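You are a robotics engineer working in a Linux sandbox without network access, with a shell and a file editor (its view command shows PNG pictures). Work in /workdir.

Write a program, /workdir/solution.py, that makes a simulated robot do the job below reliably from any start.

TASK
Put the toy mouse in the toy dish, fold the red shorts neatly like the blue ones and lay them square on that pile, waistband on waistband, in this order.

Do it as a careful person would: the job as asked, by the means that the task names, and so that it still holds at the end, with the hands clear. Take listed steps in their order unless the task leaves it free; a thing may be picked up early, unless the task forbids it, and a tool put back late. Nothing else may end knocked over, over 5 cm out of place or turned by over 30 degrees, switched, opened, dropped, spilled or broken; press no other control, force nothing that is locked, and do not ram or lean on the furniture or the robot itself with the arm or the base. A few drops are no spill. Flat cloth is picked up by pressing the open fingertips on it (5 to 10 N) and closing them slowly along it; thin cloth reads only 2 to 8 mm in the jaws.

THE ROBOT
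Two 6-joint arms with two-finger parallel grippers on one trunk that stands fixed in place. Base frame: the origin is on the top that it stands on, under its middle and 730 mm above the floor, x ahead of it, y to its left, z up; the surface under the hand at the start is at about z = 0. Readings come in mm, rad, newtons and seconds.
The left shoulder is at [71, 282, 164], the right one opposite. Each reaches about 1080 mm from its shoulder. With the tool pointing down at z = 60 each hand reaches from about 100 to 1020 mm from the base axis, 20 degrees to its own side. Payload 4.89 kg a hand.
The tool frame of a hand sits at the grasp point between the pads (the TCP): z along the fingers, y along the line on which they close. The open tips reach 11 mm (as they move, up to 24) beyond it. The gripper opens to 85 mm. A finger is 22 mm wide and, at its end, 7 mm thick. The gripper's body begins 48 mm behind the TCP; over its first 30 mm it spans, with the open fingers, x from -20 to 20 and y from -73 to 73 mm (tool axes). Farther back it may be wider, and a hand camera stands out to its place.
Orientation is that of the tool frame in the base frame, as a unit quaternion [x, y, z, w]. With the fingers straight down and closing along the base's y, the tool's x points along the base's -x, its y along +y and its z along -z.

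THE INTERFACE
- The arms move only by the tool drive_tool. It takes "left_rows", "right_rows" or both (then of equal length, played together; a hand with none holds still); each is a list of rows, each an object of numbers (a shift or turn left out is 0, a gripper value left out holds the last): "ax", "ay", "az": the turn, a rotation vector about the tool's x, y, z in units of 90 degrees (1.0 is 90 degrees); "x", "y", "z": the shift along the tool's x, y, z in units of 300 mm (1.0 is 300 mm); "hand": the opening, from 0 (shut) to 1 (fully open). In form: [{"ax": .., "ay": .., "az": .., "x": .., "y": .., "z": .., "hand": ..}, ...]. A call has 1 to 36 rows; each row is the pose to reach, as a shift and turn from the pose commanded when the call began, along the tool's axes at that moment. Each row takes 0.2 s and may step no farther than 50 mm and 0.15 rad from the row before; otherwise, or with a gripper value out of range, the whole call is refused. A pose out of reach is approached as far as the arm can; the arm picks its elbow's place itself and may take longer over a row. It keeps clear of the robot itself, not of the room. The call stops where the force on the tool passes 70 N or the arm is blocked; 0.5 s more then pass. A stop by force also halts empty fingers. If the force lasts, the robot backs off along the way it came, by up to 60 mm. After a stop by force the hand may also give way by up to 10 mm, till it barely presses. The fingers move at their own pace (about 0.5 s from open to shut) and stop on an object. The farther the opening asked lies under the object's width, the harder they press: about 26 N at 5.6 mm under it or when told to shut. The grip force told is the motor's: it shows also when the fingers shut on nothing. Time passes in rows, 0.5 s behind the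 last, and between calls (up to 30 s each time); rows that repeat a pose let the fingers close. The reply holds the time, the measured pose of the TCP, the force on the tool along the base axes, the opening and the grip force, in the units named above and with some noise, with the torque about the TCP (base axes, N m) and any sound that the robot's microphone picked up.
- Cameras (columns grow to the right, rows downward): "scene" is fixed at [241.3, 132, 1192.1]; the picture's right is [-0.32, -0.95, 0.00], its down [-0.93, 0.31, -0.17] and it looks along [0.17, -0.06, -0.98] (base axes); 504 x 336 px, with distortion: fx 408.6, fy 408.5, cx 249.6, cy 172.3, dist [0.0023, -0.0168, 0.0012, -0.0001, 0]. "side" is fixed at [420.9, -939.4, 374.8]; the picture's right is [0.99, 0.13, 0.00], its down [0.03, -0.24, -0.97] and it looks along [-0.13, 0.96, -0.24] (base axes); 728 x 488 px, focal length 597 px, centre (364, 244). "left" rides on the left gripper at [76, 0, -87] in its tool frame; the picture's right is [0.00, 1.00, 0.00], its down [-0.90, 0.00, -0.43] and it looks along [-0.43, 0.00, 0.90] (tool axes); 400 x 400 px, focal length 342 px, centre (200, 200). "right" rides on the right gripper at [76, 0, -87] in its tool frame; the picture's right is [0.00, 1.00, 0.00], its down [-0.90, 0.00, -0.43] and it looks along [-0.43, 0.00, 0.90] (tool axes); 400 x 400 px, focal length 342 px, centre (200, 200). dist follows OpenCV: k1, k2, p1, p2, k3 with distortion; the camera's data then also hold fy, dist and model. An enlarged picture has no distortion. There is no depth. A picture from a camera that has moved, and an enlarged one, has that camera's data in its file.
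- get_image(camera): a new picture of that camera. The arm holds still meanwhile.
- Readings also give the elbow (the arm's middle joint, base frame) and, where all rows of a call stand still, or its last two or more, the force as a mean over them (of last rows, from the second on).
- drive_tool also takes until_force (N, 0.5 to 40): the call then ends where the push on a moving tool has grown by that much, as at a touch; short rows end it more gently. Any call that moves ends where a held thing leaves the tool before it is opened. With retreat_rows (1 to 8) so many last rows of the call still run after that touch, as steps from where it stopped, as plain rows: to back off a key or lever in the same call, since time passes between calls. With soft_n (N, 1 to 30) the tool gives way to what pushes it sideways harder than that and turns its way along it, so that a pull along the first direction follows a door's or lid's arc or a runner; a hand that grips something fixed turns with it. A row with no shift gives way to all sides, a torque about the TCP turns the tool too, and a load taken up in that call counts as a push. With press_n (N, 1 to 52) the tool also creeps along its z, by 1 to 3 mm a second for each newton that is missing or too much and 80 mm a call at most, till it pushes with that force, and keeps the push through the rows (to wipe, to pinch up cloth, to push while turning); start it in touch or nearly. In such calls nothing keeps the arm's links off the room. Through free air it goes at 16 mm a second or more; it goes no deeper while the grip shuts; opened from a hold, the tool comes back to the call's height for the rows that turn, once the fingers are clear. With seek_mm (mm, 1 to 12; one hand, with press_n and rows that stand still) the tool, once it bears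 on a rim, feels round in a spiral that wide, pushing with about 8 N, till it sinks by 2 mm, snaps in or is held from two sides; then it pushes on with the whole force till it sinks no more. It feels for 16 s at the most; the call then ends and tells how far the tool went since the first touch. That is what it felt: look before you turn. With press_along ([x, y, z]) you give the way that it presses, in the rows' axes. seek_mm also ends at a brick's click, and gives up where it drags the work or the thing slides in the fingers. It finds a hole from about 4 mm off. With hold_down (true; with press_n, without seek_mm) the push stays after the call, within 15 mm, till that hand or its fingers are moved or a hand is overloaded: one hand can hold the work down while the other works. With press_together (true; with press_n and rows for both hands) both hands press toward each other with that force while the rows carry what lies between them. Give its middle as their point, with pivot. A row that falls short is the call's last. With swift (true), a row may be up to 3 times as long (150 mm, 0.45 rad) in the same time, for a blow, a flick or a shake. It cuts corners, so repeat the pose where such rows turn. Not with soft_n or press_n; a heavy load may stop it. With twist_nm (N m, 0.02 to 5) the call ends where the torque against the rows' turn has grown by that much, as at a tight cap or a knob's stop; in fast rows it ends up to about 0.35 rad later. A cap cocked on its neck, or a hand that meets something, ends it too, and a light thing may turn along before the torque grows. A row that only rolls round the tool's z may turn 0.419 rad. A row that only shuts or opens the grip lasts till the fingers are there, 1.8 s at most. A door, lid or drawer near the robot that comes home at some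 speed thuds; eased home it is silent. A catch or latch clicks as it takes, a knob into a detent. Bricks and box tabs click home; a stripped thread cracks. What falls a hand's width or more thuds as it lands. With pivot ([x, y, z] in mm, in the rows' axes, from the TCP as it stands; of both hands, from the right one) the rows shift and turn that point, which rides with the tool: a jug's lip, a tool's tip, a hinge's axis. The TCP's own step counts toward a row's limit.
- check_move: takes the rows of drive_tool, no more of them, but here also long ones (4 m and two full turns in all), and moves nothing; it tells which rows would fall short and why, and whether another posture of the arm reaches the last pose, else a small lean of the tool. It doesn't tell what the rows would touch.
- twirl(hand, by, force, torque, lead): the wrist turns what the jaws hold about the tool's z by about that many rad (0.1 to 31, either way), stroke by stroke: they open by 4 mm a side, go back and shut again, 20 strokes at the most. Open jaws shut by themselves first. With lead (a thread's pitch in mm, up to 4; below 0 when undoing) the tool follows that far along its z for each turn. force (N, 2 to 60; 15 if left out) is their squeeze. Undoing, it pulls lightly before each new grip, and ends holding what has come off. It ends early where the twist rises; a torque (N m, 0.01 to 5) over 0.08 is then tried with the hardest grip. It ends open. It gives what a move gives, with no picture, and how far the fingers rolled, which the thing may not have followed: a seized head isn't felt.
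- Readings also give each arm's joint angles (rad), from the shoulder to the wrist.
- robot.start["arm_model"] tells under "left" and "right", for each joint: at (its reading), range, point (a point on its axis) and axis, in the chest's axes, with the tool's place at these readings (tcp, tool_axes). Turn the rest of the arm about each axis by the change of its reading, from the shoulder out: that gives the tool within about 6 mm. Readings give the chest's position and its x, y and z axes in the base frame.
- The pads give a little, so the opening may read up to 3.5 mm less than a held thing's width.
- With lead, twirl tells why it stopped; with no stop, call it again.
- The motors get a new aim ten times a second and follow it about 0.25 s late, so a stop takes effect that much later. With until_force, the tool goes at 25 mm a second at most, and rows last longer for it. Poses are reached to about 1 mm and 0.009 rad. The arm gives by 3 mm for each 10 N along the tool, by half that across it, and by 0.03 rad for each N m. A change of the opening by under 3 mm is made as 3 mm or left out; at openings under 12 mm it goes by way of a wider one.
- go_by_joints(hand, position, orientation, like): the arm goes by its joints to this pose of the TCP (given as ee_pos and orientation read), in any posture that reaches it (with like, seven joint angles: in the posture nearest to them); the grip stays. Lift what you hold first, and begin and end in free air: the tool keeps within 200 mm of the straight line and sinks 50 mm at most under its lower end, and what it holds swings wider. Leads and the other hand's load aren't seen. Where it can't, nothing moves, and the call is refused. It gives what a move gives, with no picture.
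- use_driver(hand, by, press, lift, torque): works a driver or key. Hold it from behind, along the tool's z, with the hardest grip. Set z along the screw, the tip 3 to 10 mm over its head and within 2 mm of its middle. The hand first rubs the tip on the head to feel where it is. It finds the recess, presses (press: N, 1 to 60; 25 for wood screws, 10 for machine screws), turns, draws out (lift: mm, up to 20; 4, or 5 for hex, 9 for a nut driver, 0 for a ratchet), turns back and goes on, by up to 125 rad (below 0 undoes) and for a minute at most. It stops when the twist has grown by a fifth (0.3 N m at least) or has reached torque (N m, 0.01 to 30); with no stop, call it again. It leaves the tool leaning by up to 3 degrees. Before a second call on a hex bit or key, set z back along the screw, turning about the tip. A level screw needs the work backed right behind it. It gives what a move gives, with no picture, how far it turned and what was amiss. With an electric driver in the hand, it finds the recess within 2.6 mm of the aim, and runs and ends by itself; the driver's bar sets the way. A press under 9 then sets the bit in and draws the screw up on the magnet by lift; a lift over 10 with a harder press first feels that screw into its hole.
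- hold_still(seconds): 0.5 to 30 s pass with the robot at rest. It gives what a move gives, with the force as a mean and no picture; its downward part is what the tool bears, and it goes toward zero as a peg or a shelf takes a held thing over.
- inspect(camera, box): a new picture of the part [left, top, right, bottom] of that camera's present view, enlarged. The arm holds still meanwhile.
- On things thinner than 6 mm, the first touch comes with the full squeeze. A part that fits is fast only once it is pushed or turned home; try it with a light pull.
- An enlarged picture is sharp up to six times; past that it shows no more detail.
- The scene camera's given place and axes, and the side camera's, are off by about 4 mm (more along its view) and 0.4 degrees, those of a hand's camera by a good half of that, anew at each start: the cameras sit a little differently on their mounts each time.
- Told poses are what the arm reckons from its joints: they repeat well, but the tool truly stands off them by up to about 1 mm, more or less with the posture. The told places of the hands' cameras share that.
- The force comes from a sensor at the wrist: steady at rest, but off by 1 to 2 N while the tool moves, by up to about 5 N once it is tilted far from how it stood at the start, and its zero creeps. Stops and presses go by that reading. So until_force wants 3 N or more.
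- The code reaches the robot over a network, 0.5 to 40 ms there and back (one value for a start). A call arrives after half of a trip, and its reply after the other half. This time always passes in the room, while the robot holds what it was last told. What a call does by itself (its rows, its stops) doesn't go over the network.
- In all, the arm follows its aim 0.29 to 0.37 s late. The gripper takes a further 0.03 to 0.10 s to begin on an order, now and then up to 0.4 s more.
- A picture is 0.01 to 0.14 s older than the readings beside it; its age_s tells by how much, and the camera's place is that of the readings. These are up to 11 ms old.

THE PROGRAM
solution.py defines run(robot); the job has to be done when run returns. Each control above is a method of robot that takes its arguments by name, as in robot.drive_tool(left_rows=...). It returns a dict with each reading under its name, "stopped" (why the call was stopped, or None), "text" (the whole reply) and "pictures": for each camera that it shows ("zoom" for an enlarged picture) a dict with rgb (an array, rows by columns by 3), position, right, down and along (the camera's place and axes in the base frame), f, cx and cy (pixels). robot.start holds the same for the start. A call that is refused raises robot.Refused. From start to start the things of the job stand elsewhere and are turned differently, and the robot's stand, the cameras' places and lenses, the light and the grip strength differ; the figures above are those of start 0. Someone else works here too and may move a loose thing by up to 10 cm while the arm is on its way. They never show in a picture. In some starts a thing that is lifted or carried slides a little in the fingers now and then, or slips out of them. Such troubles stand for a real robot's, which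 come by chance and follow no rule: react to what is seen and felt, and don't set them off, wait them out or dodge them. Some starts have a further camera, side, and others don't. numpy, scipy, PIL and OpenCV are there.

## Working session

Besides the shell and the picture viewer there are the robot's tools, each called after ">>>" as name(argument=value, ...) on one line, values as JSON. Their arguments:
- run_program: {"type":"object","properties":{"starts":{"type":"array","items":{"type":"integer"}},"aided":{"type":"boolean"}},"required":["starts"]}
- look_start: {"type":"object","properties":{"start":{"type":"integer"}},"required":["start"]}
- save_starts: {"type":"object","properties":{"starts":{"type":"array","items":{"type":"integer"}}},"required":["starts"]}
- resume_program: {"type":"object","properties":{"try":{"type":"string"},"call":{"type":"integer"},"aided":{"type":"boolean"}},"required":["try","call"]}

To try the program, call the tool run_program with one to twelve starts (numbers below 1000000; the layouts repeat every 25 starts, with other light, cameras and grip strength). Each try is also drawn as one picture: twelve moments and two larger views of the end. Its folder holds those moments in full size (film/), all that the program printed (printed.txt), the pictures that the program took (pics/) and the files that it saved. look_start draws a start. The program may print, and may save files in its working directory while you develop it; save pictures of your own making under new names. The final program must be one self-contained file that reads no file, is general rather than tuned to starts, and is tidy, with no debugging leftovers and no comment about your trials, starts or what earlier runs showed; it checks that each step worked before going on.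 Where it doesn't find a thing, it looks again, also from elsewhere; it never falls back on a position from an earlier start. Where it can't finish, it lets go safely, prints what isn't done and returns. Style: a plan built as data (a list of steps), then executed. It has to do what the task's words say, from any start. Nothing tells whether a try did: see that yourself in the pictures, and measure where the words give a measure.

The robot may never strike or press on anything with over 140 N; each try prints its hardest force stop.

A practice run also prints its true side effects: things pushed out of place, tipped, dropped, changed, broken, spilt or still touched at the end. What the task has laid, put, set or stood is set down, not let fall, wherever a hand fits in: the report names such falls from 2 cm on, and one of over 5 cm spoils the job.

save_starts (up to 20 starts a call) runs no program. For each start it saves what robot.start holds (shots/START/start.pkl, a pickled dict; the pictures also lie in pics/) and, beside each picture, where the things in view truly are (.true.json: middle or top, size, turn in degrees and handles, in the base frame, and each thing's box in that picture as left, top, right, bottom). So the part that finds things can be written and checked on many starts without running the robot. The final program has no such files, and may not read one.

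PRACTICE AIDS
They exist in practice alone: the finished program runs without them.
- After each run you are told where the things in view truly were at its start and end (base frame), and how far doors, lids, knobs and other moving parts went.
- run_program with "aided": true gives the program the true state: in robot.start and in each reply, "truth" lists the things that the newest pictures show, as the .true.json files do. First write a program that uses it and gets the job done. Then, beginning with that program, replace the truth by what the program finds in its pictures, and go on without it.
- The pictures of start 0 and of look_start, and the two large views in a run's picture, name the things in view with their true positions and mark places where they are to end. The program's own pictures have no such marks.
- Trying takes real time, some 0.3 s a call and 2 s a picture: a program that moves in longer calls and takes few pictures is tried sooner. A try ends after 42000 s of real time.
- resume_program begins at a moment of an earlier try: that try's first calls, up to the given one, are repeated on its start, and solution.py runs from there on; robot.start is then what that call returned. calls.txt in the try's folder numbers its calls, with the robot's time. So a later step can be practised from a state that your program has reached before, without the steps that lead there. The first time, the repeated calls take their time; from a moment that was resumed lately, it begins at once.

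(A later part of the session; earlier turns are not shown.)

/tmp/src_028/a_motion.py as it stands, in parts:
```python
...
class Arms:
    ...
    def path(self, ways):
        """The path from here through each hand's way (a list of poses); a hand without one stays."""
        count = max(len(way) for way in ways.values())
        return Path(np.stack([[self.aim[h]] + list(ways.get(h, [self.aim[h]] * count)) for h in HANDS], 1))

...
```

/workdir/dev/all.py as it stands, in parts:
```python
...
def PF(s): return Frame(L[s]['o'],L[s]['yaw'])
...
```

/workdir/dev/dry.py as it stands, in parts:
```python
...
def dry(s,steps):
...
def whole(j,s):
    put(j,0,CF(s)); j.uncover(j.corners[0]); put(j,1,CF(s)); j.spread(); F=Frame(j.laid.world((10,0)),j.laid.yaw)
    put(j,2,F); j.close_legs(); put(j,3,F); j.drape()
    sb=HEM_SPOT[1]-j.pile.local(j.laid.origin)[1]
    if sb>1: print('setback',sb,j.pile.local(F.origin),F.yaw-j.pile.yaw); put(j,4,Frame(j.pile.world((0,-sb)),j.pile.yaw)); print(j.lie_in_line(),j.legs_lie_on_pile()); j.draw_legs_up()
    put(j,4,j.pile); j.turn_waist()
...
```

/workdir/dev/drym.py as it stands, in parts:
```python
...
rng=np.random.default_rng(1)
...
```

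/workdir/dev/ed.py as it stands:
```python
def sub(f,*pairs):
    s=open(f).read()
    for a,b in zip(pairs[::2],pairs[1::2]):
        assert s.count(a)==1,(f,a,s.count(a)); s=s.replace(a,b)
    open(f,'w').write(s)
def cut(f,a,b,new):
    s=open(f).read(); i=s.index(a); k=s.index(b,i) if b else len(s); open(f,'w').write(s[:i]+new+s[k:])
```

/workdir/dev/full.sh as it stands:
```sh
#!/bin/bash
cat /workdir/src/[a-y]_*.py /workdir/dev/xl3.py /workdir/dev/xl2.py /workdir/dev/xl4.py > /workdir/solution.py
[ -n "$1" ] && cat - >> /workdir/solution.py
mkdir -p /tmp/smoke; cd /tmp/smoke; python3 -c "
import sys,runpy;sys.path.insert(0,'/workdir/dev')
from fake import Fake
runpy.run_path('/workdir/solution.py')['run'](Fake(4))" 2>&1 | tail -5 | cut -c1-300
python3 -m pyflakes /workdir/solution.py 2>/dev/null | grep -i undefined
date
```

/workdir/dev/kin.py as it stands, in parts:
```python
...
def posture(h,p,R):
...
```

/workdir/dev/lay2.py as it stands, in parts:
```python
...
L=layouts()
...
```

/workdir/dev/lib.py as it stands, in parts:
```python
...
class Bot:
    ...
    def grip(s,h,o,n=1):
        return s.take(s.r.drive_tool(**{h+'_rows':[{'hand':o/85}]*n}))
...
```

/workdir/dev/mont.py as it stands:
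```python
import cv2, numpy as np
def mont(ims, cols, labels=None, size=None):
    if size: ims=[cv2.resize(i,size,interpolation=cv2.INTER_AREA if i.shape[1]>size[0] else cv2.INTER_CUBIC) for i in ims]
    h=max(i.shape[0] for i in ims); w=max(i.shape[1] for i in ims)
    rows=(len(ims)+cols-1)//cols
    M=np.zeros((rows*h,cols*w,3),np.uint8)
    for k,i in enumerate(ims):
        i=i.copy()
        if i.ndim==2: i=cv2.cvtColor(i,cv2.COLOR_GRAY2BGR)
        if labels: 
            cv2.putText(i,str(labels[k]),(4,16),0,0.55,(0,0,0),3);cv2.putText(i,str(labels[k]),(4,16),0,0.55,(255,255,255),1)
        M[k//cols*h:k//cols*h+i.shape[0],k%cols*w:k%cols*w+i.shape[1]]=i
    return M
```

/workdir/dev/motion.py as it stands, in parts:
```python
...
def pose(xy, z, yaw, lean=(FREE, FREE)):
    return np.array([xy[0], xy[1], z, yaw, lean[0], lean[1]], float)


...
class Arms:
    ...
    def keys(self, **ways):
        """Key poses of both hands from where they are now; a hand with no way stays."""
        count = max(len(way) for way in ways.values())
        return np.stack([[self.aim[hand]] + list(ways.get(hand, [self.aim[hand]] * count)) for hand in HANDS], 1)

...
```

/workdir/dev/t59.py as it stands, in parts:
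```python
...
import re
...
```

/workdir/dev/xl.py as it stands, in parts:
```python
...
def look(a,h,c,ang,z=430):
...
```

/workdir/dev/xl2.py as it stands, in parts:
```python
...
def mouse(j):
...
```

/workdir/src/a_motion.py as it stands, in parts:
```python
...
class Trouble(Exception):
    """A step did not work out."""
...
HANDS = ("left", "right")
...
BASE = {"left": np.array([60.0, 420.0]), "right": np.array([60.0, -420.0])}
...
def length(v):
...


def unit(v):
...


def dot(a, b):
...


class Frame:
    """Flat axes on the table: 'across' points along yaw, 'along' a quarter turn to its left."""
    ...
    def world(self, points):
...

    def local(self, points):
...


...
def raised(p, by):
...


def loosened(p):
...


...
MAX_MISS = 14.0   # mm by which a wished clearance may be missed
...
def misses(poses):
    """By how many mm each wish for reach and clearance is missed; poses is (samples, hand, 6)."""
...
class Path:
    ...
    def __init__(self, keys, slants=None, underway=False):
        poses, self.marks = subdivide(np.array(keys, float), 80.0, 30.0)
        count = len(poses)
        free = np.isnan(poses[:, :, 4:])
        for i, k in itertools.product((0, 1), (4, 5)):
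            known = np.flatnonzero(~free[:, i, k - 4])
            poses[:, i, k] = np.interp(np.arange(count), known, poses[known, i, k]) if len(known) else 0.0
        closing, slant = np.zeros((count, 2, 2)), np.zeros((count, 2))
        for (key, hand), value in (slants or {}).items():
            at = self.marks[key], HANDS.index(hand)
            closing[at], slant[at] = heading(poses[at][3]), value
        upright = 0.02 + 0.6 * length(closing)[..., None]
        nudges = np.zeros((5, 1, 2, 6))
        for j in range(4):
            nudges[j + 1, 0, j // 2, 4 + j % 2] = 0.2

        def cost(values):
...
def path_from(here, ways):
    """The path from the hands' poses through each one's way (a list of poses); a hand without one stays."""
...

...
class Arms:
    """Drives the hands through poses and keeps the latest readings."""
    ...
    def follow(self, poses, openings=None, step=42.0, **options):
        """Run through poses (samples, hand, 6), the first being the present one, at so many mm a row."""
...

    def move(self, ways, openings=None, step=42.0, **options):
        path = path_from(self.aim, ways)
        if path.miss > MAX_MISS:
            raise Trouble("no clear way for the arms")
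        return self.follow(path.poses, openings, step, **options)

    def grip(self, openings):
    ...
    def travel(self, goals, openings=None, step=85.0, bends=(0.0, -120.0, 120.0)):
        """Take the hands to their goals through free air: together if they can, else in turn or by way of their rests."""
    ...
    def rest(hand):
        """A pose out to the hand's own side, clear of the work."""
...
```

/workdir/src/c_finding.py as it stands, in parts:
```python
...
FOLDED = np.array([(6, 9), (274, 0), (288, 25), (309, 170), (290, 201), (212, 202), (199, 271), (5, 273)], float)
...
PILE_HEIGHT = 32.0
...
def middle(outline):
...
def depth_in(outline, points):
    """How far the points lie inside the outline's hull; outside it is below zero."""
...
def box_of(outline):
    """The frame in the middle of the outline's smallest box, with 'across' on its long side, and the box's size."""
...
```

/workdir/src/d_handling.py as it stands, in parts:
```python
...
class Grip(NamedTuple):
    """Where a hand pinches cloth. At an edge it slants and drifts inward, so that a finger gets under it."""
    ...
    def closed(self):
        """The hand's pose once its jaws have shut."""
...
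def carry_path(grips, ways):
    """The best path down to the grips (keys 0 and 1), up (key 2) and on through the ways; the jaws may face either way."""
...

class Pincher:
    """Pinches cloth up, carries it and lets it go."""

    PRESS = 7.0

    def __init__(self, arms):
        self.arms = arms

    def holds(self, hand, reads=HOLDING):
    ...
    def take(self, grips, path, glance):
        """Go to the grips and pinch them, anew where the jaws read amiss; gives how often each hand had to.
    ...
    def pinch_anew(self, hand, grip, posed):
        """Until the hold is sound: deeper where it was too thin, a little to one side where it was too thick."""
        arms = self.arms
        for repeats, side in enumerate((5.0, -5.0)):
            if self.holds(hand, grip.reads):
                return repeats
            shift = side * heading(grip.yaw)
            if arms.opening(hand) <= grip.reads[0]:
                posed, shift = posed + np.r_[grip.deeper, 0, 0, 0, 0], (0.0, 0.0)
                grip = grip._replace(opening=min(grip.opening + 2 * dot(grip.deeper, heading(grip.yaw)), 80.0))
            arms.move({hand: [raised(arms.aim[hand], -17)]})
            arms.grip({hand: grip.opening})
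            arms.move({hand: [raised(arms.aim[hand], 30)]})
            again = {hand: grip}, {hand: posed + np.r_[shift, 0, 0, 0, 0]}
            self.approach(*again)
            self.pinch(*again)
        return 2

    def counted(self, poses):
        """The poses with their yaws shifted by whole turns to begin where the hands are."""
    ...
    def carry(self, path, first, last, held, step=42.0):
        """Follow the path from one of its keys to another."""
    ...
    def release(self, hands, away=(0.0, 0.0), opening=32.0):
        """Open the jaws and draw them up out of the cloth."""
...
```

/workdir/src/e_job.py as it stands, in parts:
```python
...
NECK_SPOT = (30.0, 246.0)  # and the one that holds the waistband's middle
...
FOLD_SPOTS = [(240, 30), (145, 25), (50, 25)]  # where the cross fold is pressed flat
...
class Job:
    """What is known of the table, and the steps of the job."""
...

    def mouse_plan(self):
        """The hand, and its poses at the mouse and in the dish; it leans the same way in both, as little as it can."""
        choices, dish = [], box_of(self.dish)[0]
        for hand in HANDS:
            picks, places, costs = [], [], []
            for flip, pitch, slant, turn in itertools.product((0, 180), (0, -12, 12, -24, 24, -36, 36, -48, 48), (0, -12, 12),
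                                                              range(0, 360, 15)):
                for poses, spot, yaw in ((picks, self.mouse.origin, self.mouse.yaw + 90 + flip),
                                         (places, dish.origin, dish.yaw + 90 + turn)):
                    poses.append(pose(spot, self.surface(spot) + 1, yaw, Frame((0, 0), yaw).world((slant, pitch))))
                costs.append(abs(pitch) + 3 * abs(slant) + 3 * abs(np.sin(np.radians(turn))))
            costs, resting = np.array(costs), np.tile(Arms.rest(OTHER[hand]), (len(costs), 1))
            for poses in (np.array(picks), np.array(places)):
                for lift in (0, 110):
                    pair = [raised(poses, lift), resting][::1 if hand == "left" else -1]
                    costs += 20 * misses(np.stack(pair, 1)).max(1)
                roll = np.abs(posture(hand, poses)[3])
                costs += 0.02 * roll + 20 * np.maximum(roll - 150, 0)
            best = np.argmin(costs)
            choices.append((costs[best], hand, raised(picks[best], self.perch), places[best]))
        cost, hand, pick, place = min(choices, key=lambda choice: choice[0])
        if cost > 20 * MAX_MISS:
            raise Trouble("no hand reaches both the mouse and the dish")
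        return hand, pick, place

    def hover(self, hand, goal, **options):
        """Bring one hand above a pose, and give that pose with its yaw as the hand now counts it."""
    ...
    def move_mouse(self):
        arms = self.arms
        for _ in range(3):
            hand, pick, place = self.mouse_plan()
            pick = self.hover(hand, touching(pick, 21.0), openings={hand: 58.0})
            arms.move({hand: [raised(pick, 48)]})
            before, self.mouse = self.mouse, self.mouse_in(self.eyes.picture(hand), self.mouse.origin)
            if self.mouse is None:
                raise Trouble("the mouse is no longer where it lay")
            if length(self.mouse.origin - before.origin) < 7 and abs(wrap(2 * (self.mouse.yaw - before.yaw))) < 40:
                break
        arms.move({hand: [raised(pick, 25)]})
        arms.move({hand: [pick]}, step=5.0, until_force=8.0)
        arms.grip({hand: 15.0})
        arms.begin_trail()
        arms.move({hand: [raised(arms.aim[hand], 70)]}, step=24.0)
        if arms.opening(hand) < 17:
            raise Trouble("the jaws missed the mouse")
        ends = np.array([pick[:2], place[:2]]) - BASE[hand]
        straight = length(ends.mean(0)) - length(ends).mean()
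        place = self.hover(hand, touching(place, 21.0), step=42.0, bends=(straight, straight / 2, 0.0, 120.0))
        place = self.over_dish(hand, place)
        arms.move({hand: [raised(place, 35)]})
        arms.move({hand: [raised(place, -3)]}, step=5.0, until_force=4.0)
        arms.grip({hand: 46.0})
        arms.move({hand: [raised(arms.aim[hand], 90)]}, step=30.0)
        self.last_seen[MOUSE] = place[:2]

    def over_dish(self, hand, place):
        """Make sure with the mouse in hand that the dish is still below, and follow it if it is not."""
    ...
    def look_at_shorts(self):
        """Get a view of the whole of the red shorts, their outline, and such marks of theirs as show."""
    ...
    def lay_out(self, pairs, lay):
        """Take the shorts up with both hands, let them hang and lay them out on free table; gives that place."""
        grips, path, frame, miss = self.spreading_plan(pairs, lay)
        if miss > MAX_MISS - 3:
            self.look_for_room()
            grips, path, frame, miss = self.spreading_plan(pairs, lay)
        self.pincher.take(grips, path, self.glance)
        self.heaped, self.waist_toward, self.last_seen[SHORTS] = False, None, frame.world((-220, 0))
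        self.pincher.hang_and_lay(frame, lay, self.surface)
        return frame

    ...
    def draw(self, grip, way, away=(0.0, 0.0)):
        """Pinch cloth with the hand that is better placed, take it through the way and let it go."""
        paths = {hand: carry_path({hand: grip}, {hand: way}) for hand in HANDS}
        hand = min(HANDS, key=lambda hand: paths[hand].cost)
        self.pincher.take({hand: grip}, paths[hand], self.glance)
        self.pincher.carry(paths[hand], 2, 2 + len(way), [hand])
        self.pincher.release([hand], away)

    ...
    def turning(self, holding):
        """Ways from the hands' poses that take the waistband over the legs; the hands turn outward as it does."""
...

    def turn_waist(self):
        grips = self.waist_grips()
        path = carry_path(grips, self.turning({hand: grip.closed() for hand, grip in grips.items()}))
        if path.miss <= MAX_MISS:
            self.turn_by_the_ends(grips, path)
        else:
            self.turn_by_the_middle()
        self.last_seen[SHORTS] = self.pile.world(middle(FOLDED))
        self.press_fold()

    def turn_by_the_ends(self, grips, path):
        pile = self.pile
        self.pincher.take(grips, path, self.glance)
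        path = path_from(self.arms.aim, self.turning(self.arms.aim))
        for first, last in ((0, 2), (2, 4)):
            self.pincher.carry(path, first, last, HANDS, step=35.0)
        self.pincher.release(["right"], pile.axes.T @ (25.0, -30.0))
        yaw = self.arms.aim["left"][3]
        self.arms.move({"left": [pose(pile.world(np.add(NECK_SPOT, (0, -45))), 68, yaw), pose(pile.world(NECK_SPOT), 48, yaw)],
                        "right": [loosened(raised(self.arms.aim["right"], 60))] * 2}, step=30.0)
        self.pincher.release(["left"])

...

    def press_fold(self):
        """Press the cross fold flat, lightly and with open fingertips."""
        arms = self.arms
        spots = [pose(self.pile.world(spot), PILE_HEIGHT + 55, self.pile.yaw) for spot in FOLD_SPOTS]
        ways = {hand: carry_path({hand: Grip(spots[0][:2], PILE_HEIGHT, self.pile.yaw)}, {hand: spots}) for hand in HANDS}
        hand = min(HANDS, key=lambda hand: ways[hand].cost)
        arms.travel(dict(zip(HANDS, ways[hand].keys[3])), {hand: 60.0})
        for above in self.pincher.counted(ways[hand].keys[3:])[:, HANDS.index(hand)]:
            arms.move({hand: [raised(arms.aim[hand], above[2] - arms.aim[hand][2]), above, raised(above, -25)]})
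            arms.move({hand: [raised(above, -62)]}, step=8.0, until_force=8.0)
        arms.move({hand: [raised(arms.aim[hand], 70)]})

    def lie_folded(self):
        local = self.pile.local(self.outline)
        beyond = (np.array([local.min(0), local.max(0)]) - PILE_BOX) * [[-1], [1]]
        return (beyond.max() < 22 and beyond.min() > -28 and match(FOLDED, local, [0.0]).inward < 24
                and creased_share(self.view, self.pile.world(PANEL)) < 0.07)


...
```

```bash
cd /workdir && python3 dev/dry.py $(seq 0 24) > /tmp/dry_a.txt 2>&1; python3 - <<'E'
import sys; sys.path.insert(0,'dev')
from ed import *
sub('src/a_motion.py','''        closing, slant = np.zeros((count, 2, 2)), np.zeros((count, 2))
''','''        outward = poses[:, :, :2] - [BASE[hand] for hand in HANDS]  # near its base, a hand begins by leaning toward it
        excess = dot(poses[:, :, 4:], unit(outward)) - (length(outward) - 230) / 4.5
        poses[:, :, 4:] -= free * np.maximum(excess, 0)[..., None] * unit(outward)
        closing, slant = np.zeros((count, 2, 2)), np.zeros((count, 2))
''')
E
python3 dev/t59.py | grep -E " (59|54|68) "; python3 dev/dry.py $(seq 0 24) > /tmp/dry_b.txt 2>&1; paste -d'\n' /tmp/dry_a.txt /tmp/dry_b.txt | sed 's/ [0-9]*s$//' | uniq | cut -c1-200
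```

```text
53 54 0(k2 roll 70,112) 0(k2 roll 70,112) 0(k2 roll 70,112) 0(k2 roll 70,112)
53 59 0(k2 roll 77,99) 0(k2 roll 77,96) 0(k2 roll 77,96) 0(k2 roll 77,96)
53 68 0(k2 roll 80,98) 0(k2 roll 80,98) 0(k2 roll 80,98) 0(k2 roll 80,98)
0 w0 | l m0 w0 | lr m2 w2 | l m0 w0 | lr m1 w1 | lr m1 w2
1 w0 | l m0 w0 | lr m2 w3 | l m0 w0 | lr m1 w1 | lr m1 w2
1 w0 | l m0 w0 | lr m2 w2 | l m0 w0 | lr m1 w1 | lr m1 w2
2 w0 | l m0 w0 | lr m2 w3 | l m0 w0 | lr m0 w0 | lr m2 w2
3 w0 | l m0 w0 | lr m2 w2 | l m0 w0 | lr m1 w1 | lr m2 w3
4 w0 | l m0 w0 | lr m0 w0 | l m0 w0 | lr m0 w4 | lr m2 w4
4 w0 | l m0 w0 | lr m0 w0 | l m0 w0 | lr m0 w4 | lr m1 w2
5 w0 | l m0 w0 | lr m5 w3 | l m1 w0 | lr m1 w3 | lr m1 FAIL Trouble('no clear way for the arms')['turn_waist', 'turn_by_the_ends', 'move'] w115
5 w0 | l m0 w0 | lr m5 w3 | l m1 w0 | lr m1 w3 | lr m1 w9
6 w0 | l m0 w0 | lr m1 w2 | l m0 w0 | lr m1 w1 | lr m1 w2
7 w0 | l m0 w0 | lr m2 w2 | l m0 w0 | lr m1 w1 | lr m1 w2
8 w0 | l m0 w0 | lr m1 w1 | l m0 w0 | lr m0 w1 | lr m2 w3
9 w0 | l m0 w0 | lr m1 w1 | l m0 w0 | lr m0 w1 | lr m2 w3
10 w0 | l m0 w0 | lr m0 w0 | l m0 w0 | lr m0 w0 | lr m1 w2
11 w0 | l m0 w0 | lr m2 w2 | l m0 w0 | lr m1 w1 | lr m1 w2
12 w0 | l m0 w0 | lr m2 w3 | l m0 w0 | lr m1 w1 | lr m1 w2
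13 w0 | l m0 w0 | lr m1 w1 | l m0 w0 | lr m1 w1 | lr m1 w2
14 w0 | l m0 w0 | lr m3 w3 | l m0 w0 | lr m0 w0 | lr m4 w2
15 w0 | l m0 w0 | lr m1 w2 | l m0 w0 | lr m0 w0 | lr m4 w2
16 w0 | l m0 w0 | lr m2 w3 | l m0 w0 | lr m0 w0 | lr m1 w2
17 w0 | l m0 w0 | lr m2 w2 | l m0 w0 | lr m1 w1 | lr m2 w2
18 w0 | l m0 w0 | lr m0 w0 | l m0 w0 | lr m0 w0 | lr m1 w3
18 w0 | l m0 w0 | lr m0 w0 | l m0 w0 | lr m0 w0 | lr m1 w2
19 w0 | l m0 w0 | lr m0 w0 | l m0 w0 | lr m0 w0 | lr m1 w2
20 w0 | l m0 w0 | lr m3 w3 | l m0 w0 | lr m0 w2 | lr m2 w2
setback 170.00000000000003 [  168.7 -1045. ] -30.0
True False
21 w0 | l m0 w0 | lr m8 w9 | l m0 w0 | lr m1 w1 | l m0 w4 | l m0 w0
22 w0 | l m0 w0 | lr m0 w0 | r m0 w0 | lr m0 w0 | lr m1 w2
23 w0 | l m0 w0 | lr m0 w0 | l m0 w0 | lr m1 w1 | lr m1 w4
24 w0 | l m0 w0 | lr m0 w1 | r m0 w0 | lr m0 w1 | lr m1 w2
24 w0 | l m0 w0 | lr m0 w0 | r m0 w0 | lr m0 w1 | lr m1 w2
```

```bash
cd /workdir && python3 - <<'E'
import sys; sys.path.insert(0,'dev')
from ed import *
sub('src/e_job.py','''        path = path_from(self.arms.aim, self.turning(self.arms.aim))
        for first, last in ((0, 2), (2, 4)):
''','''        path = self.arms.clear_path(self.turning(self.arms.aim))
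        for first, last in ((0, 2), (2, 4)):
''')
sub('src/a_motion.py','''    def move(self, ways, openings=None, step=42.0, **options):
        path = path_from(self.aim, ways)
        if path.miss > MAX_MISS:
            raise Trouble("no clear way for the arms")
        return self.follow(path.poses, openings, step, **options)
''','''    def clear_path(self, ways):
        path = path_from(self.aim, ways)
        if path.miss > MAX_MISS:
            raise Trouble("no clear way for the arms")
        return path

    def move(self, ways, openings=None, step=42.0, **options):
        return self.follow(self.clear_path(ways).poses, openings, step, **options)
''')
E
cat dev/drym.py; cat > dev/jit.py <<'E'
# jit.py first last : dry runs in shifted and turned layouts
exec(open('/workdir/dev/dry.py').read().split("if __name__")[0])
stub0,CF0=stub,CF
for n in range(int(sys.argv[1]),int(sys.argv[2])):
    s=n%25; rng=np.random.default_rng(n); c=PF(s).world((150,-200)); sh=rng.uniform(-45,45,2); tu=rng.uniform(-7,7)
    T=Frame(Frame(c+sh,tu).world(-c),tu); mv=lambda F:Frame(T.world(F.origin),F.yaw+tu)
    def stub(s):
        j=stub0(s); j.pile=mv(j.pile); j.dish=T.world(j.dish); j.table=T.world(j.table); return j
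    CF=lambda s:mv(CF0(s))
    def steps(j,s):
        j.mouse=Frame(j.pile.world((205,130)),j.pile.yaw+124); h,pick,place=j.mouse_plan(); j.hover(h,pick); j.hover(h,place)
        j.eyes.look(CF(s).world((110,0)),700.); whole(j,s); j.eyes.look(j.pile.world((150,130)),700.); j.eyes.look(middle(j.dish),480.); j.arms.travel({h:Arms.rest(h) for h in HANDS})
    print(n,mv(PF(s)).origin.round(),round(mv(PF(s)).yaw),end=' L'); dry(s,steps)
E
export OMP_NUM_THREADS=1 OPENBLAS_NUM_THREADS=1; (python3 dev/jit.py 0 75 > /tmp/j1.txt 2>&1 & python3 dev/jit.py 75 150 > /tmp/j2.txt 2>&1; wait); cat /tmp/j1.txt /tmp/j2.txt | grep -cE "w[0-9]+ [0-9]+s"; cat /tmp/j1.txt /tmp/j2.txt | grep -E "FAIL|setback|[mw][1-9][0-9]|Error" | cut -c1-220
```

```text
exec(open('/workdir/dev/dry.py').read())
rng=np.random.default_rng(1)
for s in map(int,sys.argv[1:]):
    row=[]
    for k in range(8):
        j=stub(s); l=L[s]; t=[t for f in glob.glob(f'/workdir/shots/{s}/pics/*true.json') for t in (lambda d:d if isinstance(d,list) else d['things'])(json.load(open(f))) if t['name']=='toy mouse'][0]; j.mouse=Frame(np.array([v for k,v in t.items() if 'mid' in k or 'cent' in k][0][:2])+rng.normal(0,3 if k<4 else 40,2),t['yaw']+rng.normal(0,3 if k<4 else 40)); j.dish=j.dish+rng.normal(0,3 if k<6 else 50,2)
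        j.eyes.picture=lambda h:None; j.mouse_in=lambda p,sp:j.mouse; j.over_dish=lambda h,p:p; j.arms.opening=lambda h:20
        try:
            h,pick,place=j.mouse_plan(); j.move_mouse(); row.append('%s%d'%(h[0],length(pick[4:])))
        except Trouble as t: row.append('FAIL(%s %s)'%(str(t)[:8],[f.name for f in traceback.extract_tb(t.__traceback__)][2:4]))
    print(s,*row,flush=True)
150
5 [238. 429.] 9 L5 w0 | l m0 w0 | lr m4 w1 | l m0 w0 | lr m1 w3 | lr m2 FAIL Trouble('no clear way for the arms')['whole', 'turn_waist', 'press_fold', 'move', 'clear_path'] w3 4s
18 [258. 219.] 10 L18 w12 | l m0 w0 | lr m0 w0 | l m0 w0 | lr m0 w0 | lr m2 w3 2s
21 [327. 808.] 6 Lsetback 210.0 [  128.7 -1045. ] -30.0
29 [163. 227.] 2 L4 w0 | l m0 w0 | lr m0 w0 | l m0 w0 | lr m1 w3 | lr m1 FAIL Trouble('no clear way for the arms')['whole', 'turn_waist', 'turn_by_the_ends', 'move', 'clear_path'] w2 3s
30 [206. 413.] 3 L5 w0 | l m0 w0 | lr m7 w3 | l m1 w0 | lr m1 w4 | lr m1 w12 5s
34 [223. 293.] 8 L9 w0 | l m0 w0 | lr m0 w0 | l m0 w0 | lr m0 w4 | lr m3 FAIL Trouble('no clear way for the arms')['whole', 'turn_waist', 'press_fold', 'move', 'clear_path'] w6 4s
46 [358. 777.] 0 Lsetback 130.0 [  310. -1020.] 0.0
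21 w0 | l m0 w0 | lr m6 w6 | r m0 w0 | lr m1 w2 | l m0 w10 | l m0 w0 9s
53 [481. 502.] -49 L3 w0 | l m0 w0 | lr m8 w10 | l m0 w0 | lr m0 w2 | lr m2 w2 4s
67 [497. 433.] -38 L17 FAIL Trouble('no hand reaches both the mouse and the dish')['mouse_plan'] w0 0s
70 [481. 527.] -50 L20 w0 | l m0 w0 | lr m3 w4 | r m0 w0 | lr m1 w11 | lr m2 w8 4s
71 [277. 799.] 7 Lsetback 170.00000000000003 [  127.7 -1086.4] -40.0
21 w0 | l m0 w0 | lr m9 w10 | l m0 w0 | lr m2 w2 | l m0 w11 | l m0 w0 10s
92 [524. 428.] -40 L17 FAIL Trouble('no hand reaches both the mouse and the dish')['mouse_plan'] w0 0s
96 [329. 826.] 4 Lsetback 210.00000000000003 [  148.7 -1065. ] -30.0
105 [242. 463.] 3 L5 w0 | l m0 w0 | lr m3 w3 | l m1 w1 | lr m1 w3 | lr m2 w10 4s
121 [308. 775.] 8 Lsetback 210.0 [ 190. -980.] 0.0
122 [355. 153.] 1 L22 w12 | l m0 w0 | lr m0 w0 | l m0 w0 | lr m0 w0 | lr m1 w2 4s
129 [176. 187.] 8 L4 w0 | l m0 w0 | lr m0 w0 | l m0 w0 | lr m1 w4 | lr m1 FAIL Trouble('no clear way for the arms')['whole', 'turn_waist', 'turn_by_the_ends', 'move', 'clear_path'] w2 3s
141 [439. 375.] -44 L16 w10 | l m0 w0 | lr m3 w7 | l m0 w0 | lr m0 w0 | lr m2 w2 16s
144 [446. 193.] 3 L19 w10 | l m0 w0 | lr m0 w0 | l m0 w0 | lr m1 w1 | lr m1 w3 5s
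146 [342. 799.] 2 Lsetback 169.99999999999997 [  148.7 -1045. ] -30.0
```

```bash
cd /workdir && cat > dev/jit2.py <<'E'
src=open('/workdir/dev/jit.py').read()
head,body=src.split("for n in range(int(sys.argv[1]),int(sys.argv[2])):")
exec(head)
cp=Arms.clear_path
def clear_path(self,ways):
    p=path_from(self.aim,ways)
    if p.miss>MAX_MISS:
        m=misses(p.poses); print('\nmiss',p.miss,'k',m.max(0).argmax(),m.max(0).round()); print(p.poses[:,0].round()); print([posture(h,p.poses[:,i])[3].round() for i,h in enumerate(HANDS)])
    return cp(self,ways)
Arms.clear_path=clear_path
mp=Job.mouse_plan
def mouse_plan(j):
    try: return mp(j)
    except Trouble:
        print('mouse',j.mouse.origin,'dish',middle(j.dish)); raise
Job.mouse_plan=mouse_plan
exec("for n in map(int,sys.argv[1:]):"+body)
E
python3 dev/jit2.py 5 34 29 129 67 92 | cut -c1-200; python3 - <<'E'
exec(open('/workdir/dev/all.py').read())
for s in range(25): print(s,np.round(L[s]['o']),round(L[s]['yaw']),np.round(L[s]['dish']),PF(s).world((205,130)).round(),PF(s).local(L[s]['dish']).round())
E
```

```text
5 [238. 429.] 9 L
miss 17.63026981972294 k 2 [ 0.  0. 18.  0.  0.  0.  0.  0.  0.  0.  0.  0.  0.  0.  0.]
[[284. 462.  62.   9.  -0.  -0.]
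 [284. 462.  25.   9.  -0.  -0.]]
[array([127., 127.]), array([-3., -3.])]
5 w0 | l m0 w0 | lr m4 w1 | l m0 w0 | lr m1 w3 | lr m2 FAIL Trouble('no clear way for the arms')['whole', 'turn_waist', 'press_fold', 'move', 'clear_path', 'clear_path'] w3 6s
34 [223. 293.] 8 L
miss 16.3533709300618 k 2 [ 0.  0. 16.  0.  0.  0.  0.  0.  0.  0.  0.  0.  0.  0.  0.]
[[269. 325.  62.   8.  -0.   0.]
 [269. 325.  25.   8.  -0.   0.]]
[array([93., 93.]), array([-3., -3.])]
9 w0 | l m0 w0 | lr m0 w0 | l m0 w0 | lr m0 w4 | lr m3 FAIL Trouble('no clear way for the arms')['whole', 'turn_waist', 'press_fold', 'move', 'clear_path', 'clear_path'] w6 6s
29 [163. 227.] 2 L
miss 14.85373921504754 k 2 [ 0.  0. 15.  0.  6.  0.  0.  0.  0.  0.  0.  0.  0.  0.  8.]
[[197. 329.  76. 151.   1.  30.]
 [191. 379.  72. 151. -16.  39.]
 [185. 429.  68. 151. -26.  23.]
 [183. 474.  48. 151. -37.  14.]]
[array([-93., -88., -56., -42.]), array([112., 101.,  90.,  97.])]
4 w0 | l m0 w0 | lr m0 w0 | l m0 w0 | lr m1 w3 | lr m1 FAIL Trouble('no clear way for the arms')['whole', 'turn_waist', 'turn_by_the_ends', 'move', 'clear_path', 'clear_path'] w2 4s
129 [176. 187.] 8 L
miss 22.32169566471046 k 2 [ 0.  0. 22.  0.  8.  0.  0.  0.  0.  0.  0.  0.  0.  0.  5.]
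[[200. 292.  76. 157.  12.  15.]
 [190. 341.  72. 157. -13.  30.]
 [179. 391.  68. 157. -26.  22.]
 [173. 435.  48. 157. -39.  13.]]
[array([-94., -92., -70., -53.]), array([105.,  94.,  82.,  81.])]
4 w0 | l m0 w0 | lr m0 w0 | l m0 w0 | lr m1 w4 | lr m1 FAIL Trouble('no clear way for the arms')['whole', 'turn_waist', 'turn_by_the_ends', 'move', 'clear_path', 'clear_path'] w2 4s
67 [497. 433.] -38 Lmouse [738.4 410.2] dish [ 228.8 -270.5]
17 FAIL Trouble('no hand reaches both the mouse and the dish')['mouse_plan', 'mouse_plan'] w0 0s
92 [524. 428.] -40 Lmouse [764.1 395.6] dish [ 227.7 -264.2]
17 FAIL Trouble('no hand reaches both the mouse and the dish')['mouse_plan', 'mouse_plan'] w0 0s
0 [569. 349.] -42 [ 243. -255.] [808. 309.] [ 162. -667.]
1 [509. 372.] -37 [ 285. -269.] [751. 353.] [ 207. -647.]
2 [419. 344.] -43 [ 103. -188.] [658. 300.] [ 132. -605.]
3 [515. 484.] -47 [ 334. -218.] [750. 423.] [ 390. -611.]
4 [204. 228.] 2 [ 469. -388.] [405. 365.] [ 243. -624.]
5 [212. 402.] 9 [ 461. -193.] [394. 562.] [ 153. -627.]
6 [528. 333.] -50 [ 299. -300.] [759. 260.] [ 338. -582.]
7 [537. 326.] -41 [ 285. -175.] [777. 290.] [ 138. -544.]
8 [391. 193.] 9 [ 662. -345.] [573. 353.] [ 183. -574.]
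9 [257. 248.] 12 [ 600. -395.] [430. 418.] [ 202. -700.]
10 [340. 263.] -8 [ 636. -444.] [561. 364.] [ 392. -659.]
11 [536. 417.] -43 [ 282. -266.] [775. 373.] [ 280. -673.]
12 [521. 448.] -45 [ 253. -184.] [758. 395.] [ 257. -636.]
13 [498. 372.] -49 [ 205. -232.] [731. 303.] [ 264. -618.]
14 [466. 410.] -54 [ 276. -254.] [692. 321.] [ 425. -544.]
15 [430. 400.] -42 [ 270. -237.] [670. 359.] [ 307. -580.]
16 [388. 332.] -37 [ 251. -274.] [630. 313.] [ 256. -567.]
17 [505. 467.] -38 [ 235. -236.] [747. 443.] [ 220. -720.]
18 [258. 190.] 13 [ 570. -410.] [428. 363.] [ 169. -655.]
19 [411. 224.] 6 [ 566. -476.] [601. 375.] [  81. -713.]
20 [481. 509.] -48 [ 296. -122.] [714. 443.] [ 345. -559.]
21 [311. 807.] 3 [512. 166.] [509. 947.] [ 167. -651.]
22 [320. 178.] 3 [ 552. -492.] [518. 318.] [ 197. -681.]
23 [414. 193.] 15 [ 678. -359.] [578. 371.] [ 112. -601.]
24 [339. 188.] 5 [ 620. -485.] [532. 335.] [ 221. -695.]
```

```bash
cd /workdir && cat > dev/dmap.py <<'E'
exec(open('/workdir/dev/all.py').read())
j=stub(17); j.mouse=Frame((745,420),86); d0=j.dish-middle(j.dish)
ys=range(-100,-620,-60); print('   ',*['%5d'%y for y in ys])
for x in range(40,800,60):
    row=[]
    for y in ys:
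        j.dish=d0+(x,y)
        try: h,a,b=j.mouse_plan(); row.append('%s%d'%(h[0],length(b[4:])))
        except Trouble: row.append('k%d'%misses(np.array([[pose((x,y),5,90,(0,0)),Arms.rest('right')]]))[0].argmax())
    print('%3d'%x,*['%5s'%r for r in row])
E
python3 dev/dmap.py
```

```text
     -100  -160  -220  -280  -340  -400  -460  -520  -580
 40   l24   l24   l12   k13   k13   k13   k12   k12   k12
100   l12   l24   l37   k13   k13   k13   k13   k12   k12
160    l0   l12   l36   k13   k13   k13   k13    k3    k0
220    l0    l0   l36   k13   k13   k13   k13   l48    k0
280    l0    l0   l12   l24   l36   l24   l47   l36   l49
340    l0    l0    l0    l0   l12   l12   l24   l36   l49
400    l0    l0    l0    l0    l0   l12   l24   l36   l49
460    l0    l0    l0    l0    l0   l11   l24   l36    k0
520    l0    l0    l0    l0   l12   l23   l36   l49    k0
580    l0    l0    l0    l0   l12   l24   l36    k0    k0
640    l0    l0    l0   l12   l24   l36   l48    k0    k0
700    l0    l0   l12   l24   l36   l48    k0    k0    k0
760    l0   l12   l24   l36   l36    k0    k0    k0    k0
```

```bash
cd /workdir && python3 - <<'E'
import sys; sys.path.insert(0,'dev')
from ed import *
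f='src/e_job.py'
sub(f,'''    def mouse_plan(self):
        """The hand, and its poses at the mouse and in the dish; it leans the same way in both, as little as it can."""
        choices, dish = [], box_of(self.dish)[0]
''','''    def mouse_plan(self, goal):
        """The hand, and its poses at the mouse and in the goal's frame; it leans the same way in both, as little as it can."""
        choices = []
''',"(places, dish.origin, dish.yaw + 90 + turn)","(places, goal.origin, goal.yaw + 90 + turn)",
'''            raise Trouble("no hand reaches both the mouse and the dish")
        return hand, pick, place
''','''            raise Trouble("no hand reaches both the mouse and its place")
        return hand, pick, place

    def mouse_goal(self):
        """The dish's frame, or one on bare table that both hands reach if the mouse has to change hands."""
        dish = box_of(self.dish)[0]
        with contextlib.suppress(Trouble):
            self.mouse_plan(dish)
            return dish
        self.look_at_shorts()
        spots = np.array(list(itertools.product(range(380, 700, 20), range(-300, 301, 20))), float)
        room = [depth_in(self.table, spots)] + [-depth_in(taken, spots) for taken in (self.dish, self.outline, self.pile.world(FOLDED))]
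        return Frame(spots[np.argmax(np.minimum(np.min(room, 0), 80) - 0.1 * length(spots))], 0.0)
''',
'''        arms = self.arms
        for _ in range(3):
            hand, pick, place = self.mouse_plan()
''','''        arms, goal = self.arms, self.mouse_goal()
        for _ in range(3):
            hand, pick, place = self.mouse_plan(goal)
''',
'''        place = self.over_dish(hand, place)
''','''        if depth_in(self.dish, goal.origin) > 0:
            place = self.over_dish(hand, place)
''',
'''        path = carry_path(grips, self.turning({hand: grip.closed() for hand, grip in grips.items()}))
''','''        ways = self.turning({hand: grip.closed() for hand, grip in grips.items()})
        stroke = self.last_stroke({hand: ways[hand][-1] for hand in HANDS})
        path = carry_path(grips, {hand: ways[hand] + stroke[hand] for hand in HANDS})
''',
'''    def turn_waist(self):''','''    def last_stroke(self, here):
        """Ways in which the left hand draws the waistband on to its place while the right one rises."""
        return {"left": [pose(self.pile.world(np.add(NECK_SPOT, (0, w))), z, here["left"][3]) for w, z in ((-45, 68), (0, 48))],
                "right": [loosened(raised(here["right"], 60))] * 2}

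    def turn_waist(self):''',
'''        pile = self.pile
        self.pincher.take(grips, path, self.glance)
''','''        self.pincher.take(grips, path, self.glance)
''',
'''        self.pincher.release(["right"], pile.axes.T @ (25.0, -30.0))
        yaw = self.arms.aim["left"][3]
        self.arms.move({"left": [pose(pile.world(np.add(NECK_SPOT, (0, -45))), 68, yaw), pose(pile.world(NECK_SPOT), 48, yaw)],
                        "right": [loosened(raised(self.arms.aim["right"], 60))] * 2}, step=30.0)
''','''        self.pincher.release(["right"], (25.0, -30.0) @ self.pile.axes)
        self.arms.move(self.last_stroke(self.arms.aim), step=30.0)
''')
cut(f,"    def press_fold(self):","    def lie_folded(self):",'''    def press_fold(self):
        """Press the cross fold flat, lightly and with open fingertips."""
        arms = self.arms
        spots = [pose(self.pile.world(spot), PILE_HEIGHT - 7, self.pile.yaw) for spot in FOLD_SPOTS]
        hand, path = best_hand(Grip(spots[0][:2], PILE_HEIGHT, self.pile.yaw), spots)
        arms.travel(dict(zip(HANDS, path.keys[0])), {hand: 60.0})
        for down in self.pincher.counted(path.keys[3:])[:, HANDS.index(hand)]:
            arms.move({hand: [raised(arms.aim[hand], max(down[2] + 62 - arms.aim[hand][2], 0)), raised(down, 62), raised(down, 37)]})
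            arms.move({hand: [down]}, step=8.0, until_force=8.0)
        arms.move({hand: [raised(arms.aim[hand], 70)]})

''')
sub(f,'''        paths = {hand: carry_path({hand: grip}, {hand: way}) for hand in HANDS}
        hand = min(HANDS, key=lambda hand: paths[hand].cost)
        self.pincher.take({hand: grip}, paths[hand], self.glance)
        self.pincher.carry(paths[hand], 2, 2 + len(way), [hand])
''','''        hand, path = best_hand(grip, way)
        self.pincher.take({hand: grip}, path, self.glance)
        self.pincher.carry(path, 2, 2 + len(way), [hand])
''')
sub('src/d_handling.py','''class Pincher:''','''def best_hand(grip, way):
    """The hand that is better placed for a grip and the way on from it, and its path."""
    return min(((hand, carry_path({hand: grip}, {hand: way})) for hand in HANDS), key=lambda choice: choice[1].cost)


class Pincher:''')
sub('dev/jit.py',"h,pick,place=j.mouse_plan();","j.look_at_shorts=lambda:put(j,0,CF(s)); g=j.mouse_goal(); h,pick,place=j.mouse_plan(g); j.mouse=g; j.mouse_plan(box_of(j.dish)[0]);")
E
export OMP_NUM_THREADS=1 OPENBLAS_NUM_THREADS=1; (python3 dev/jit.py 0 75 > /tmp/j1.txt 2>&1 & python3 dev/jit.py 75 150 > /tmp/j2.txt 2>&1; wait); cat /tmp/j1.txt /tmp/j2.txt | grep -cE "w[0-9]+ [0-9]+s"; cat /tmp/j1.txt /tmp/j2.txt | grep -E "FAIL|[mw][1-9][0-9]|Error|lr m[0-9]+ w[0-9]+ \| [lr] m[0-9]+ w[0-9]+ [0-9]+s" | cut -c1-220
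```

```text
150
18 [258. 219.] 10 L18 w12 | l m0 w0 | lr m0 w0 | l m0 w0 | lr m0 w0 | lr m2 w3 4s
28 [531. 521.] -43 L3 w0 | l m0 w0 | lr m1 w2 | r m0 w0 | lr m1 w1 | l m0 w3 4s
29 [163. 227.] 2 L4 w0 | l m0 w0 | lr m0 w0 | l m0 w0 | lr m1 w3 | lr m11 FAIL Trouble('no clear way for the arms')['whole', 'turn_waist', 'turn_by_the_ends', 'move', 'clear_path'] w1 3s
30 [206. 413.] 3 L5 w0 | l m0 w0 | lr m7 w3 | l m1 w0 | lr m1 w4 | lr m2 w12 6s
21 w0 | l m0 w0 | lr m6 w6 | r m0 w0 | lr m1 w2 | l m0 w10 | l m0 w0 11s
53 [481. 502.] -49 L3 w0 | l m0 w0 | lr m8 w10 | l m0 w0 | lr m0 w2 | lr m3 w2 6s
70 [481. 527.] -50 L20 w0 | l m0 w0 | lr m3 w4 | r m0 w0 | lr m1 w11 | lr m2 w8 5s
21 w0 | l m0 w0 | lr m9 w10 | l m0 w0 | lr m2 w2 | l m0 w11 | l m0 w0 11s
105 [242. 463.] 3 L5 w0 | l m0 w0 | lr m3 w3 | l m1 w1 | lr m1 w3 | lr m1 w10 6s
122 [355. 153.] 1 L22 w12 | l m0 w0 | lr m0 w0 | l m0 w0 | lr m0 w0 | lr m1 w2 6s
129 [176. 187.] 8 L4 w0 | l m0 w0 | lr m0 w0 | l m0 w0 | lr m1 w4 | l m0 w0 5s
141 [439. 375.] -44 L16 w10 | l m0 w0 | lr m3 w7 | l m0 w0 | lr m0 w0 | lr m2 w2 17s
144 [446. 193.] 3 L19 w10 | l m0 w0 | lr m0 w0 | l m0 w0 | lr m1 w1 | lr m2 w3 5s
```

```bash
cd /workdir && python3 - <<'E'
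import sys; sys.path.insert(0,'dev')
from ed import *
f='src/e_job.py'
sub(f,'''while the right one rises."""''','''while the right one withdraws."""''',
'''"right": [loosened(raised(here["right"], 60))] * 2}''','''"right": [pose(here["right"][:2] - 60 * self.pile.axes[1], here["right"][2] + 60, here["right"][3])] * 2}''',
'''        if path.miss <= MAX_MISS:
            self.turn_by_the_ends''','''        if path.miss < MAX_MISS - 4:
            self.turn_by_the_ends''')
E
export OMP_NUM_THREADS=1 OPENBLAS_NUM_THREADS=1; python3 dev/jit2.py 28 29 53 70 3 20 45 78 95| cut -c1-200; dev/full.sh | tail -2
```

```text
28 [531. 521.] -43 L3 FAIL TypeError('mouse_plan() takes 1 positional argument but 2 were given')['mouse_goal'] w0 0s
29 [163. 227.] 2 L4 FAIL TypeError('mouse_plan() takes 1 positional argument but 2 were given')['mouse_goal'] w0 0s
53 [481. 502.] -49 L3 FAIL TypeError('mouse_plan() takes 1 positional argument but 2 were given')['mouse_goal'] w0 0s
70 [481. 527.] -50 L20 FAIL TypeError('mouse_plan() takes 1 positional argument but 2 were given')['mouse_goal'] w0 0s
3 [460. 463.] -43 L3 FAIL TypeError('mouse_plan() takes 1 positional argument but 2 were given')['mouse_goal'] w0 0s
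20 [483. 500.] -53 L20 FAIL TypeError('mouse_plan() takes 1 positional argument but 2 were given')['mouse_goal'] w0 0s
45 [471. 514.] -44 L20 FAIL TypeError('mouse_plan() takes 1 positional argument but 2 were given')['mouse_goal'] w0 0s
78 [507. 522.] -47 L3 FAIL TypeError('mouse_plan() takes 1 positional argument but 2 were given')['mouse_goal'] w0 0s
95 [501. 542.] -52 L20 FAIL TypeError('mouse_plan() takes 1 positional argument but 2 were given')['mouse_goal'] w0 0s
real 3 s
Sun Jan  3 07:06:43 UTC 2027
```

```bash
cd /workdir && sed -i '/^mp=Job.mouse_plan/,/^Job.mouse_plan=/d' dev/jit2.py && export OMP_NUM_THREADS=1 OPENBLAS_NUM_THREADS=1; python3 dev/jit2.py 28 29 53 70 3 20 45 78 95| cut -c1-200
```

```text
28 [531. 521.] -43 L3 w0 | l m0 w0 | lr m1 w2 | r m0 w0 | lr m1 w1 | l m0 w3 6s
29 [163. 227.] 2 L4 w0 | l m0 w0 | lr m0 w0 | l m0 w0 | lr m1 w3 | lr m5 w11 5s
53 [481. 502.] -49 L3 w0 | l m0 w0 | lr m8 w10 | l m0 w0 | lr m0 w2 | lr m2 w2 7s
70 [481. 527.] -50 L20 w0 | l m0 w0 | lr m3 w4 | r m0 w0 | lr m1 w11 | lr m3 w8 6s
3 [460. 463.] -43 L3 w0 | l m0 w0 | lr m2 w2 | l m0 w0 | lr m0 w1 | lr m4 w2 7s
20 [483. 500.] -53 L20 w0 | l m0 w0 | lr m5 w6 | r m0 w0 | lr m0 w2 | lr m3 w8 6s
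45 [471. 514.] -44 L20 w0 | l m0 w0 | lr m2 w2 | l m0 w0 | lr m1 w2 | lr m3 w2 6s
78 [507. 522.] -47 L3 w0 | l m0 w0 | lr m2 w3 | l m0 w0 | lr m0 w1 | lr m9 w9 7s
95 [501. 542.] -52 L20 w0 | l m0 w0 | lr m3 w3 | l m0 w0 | lr m1 w3 | lr m8 w7 7s
```

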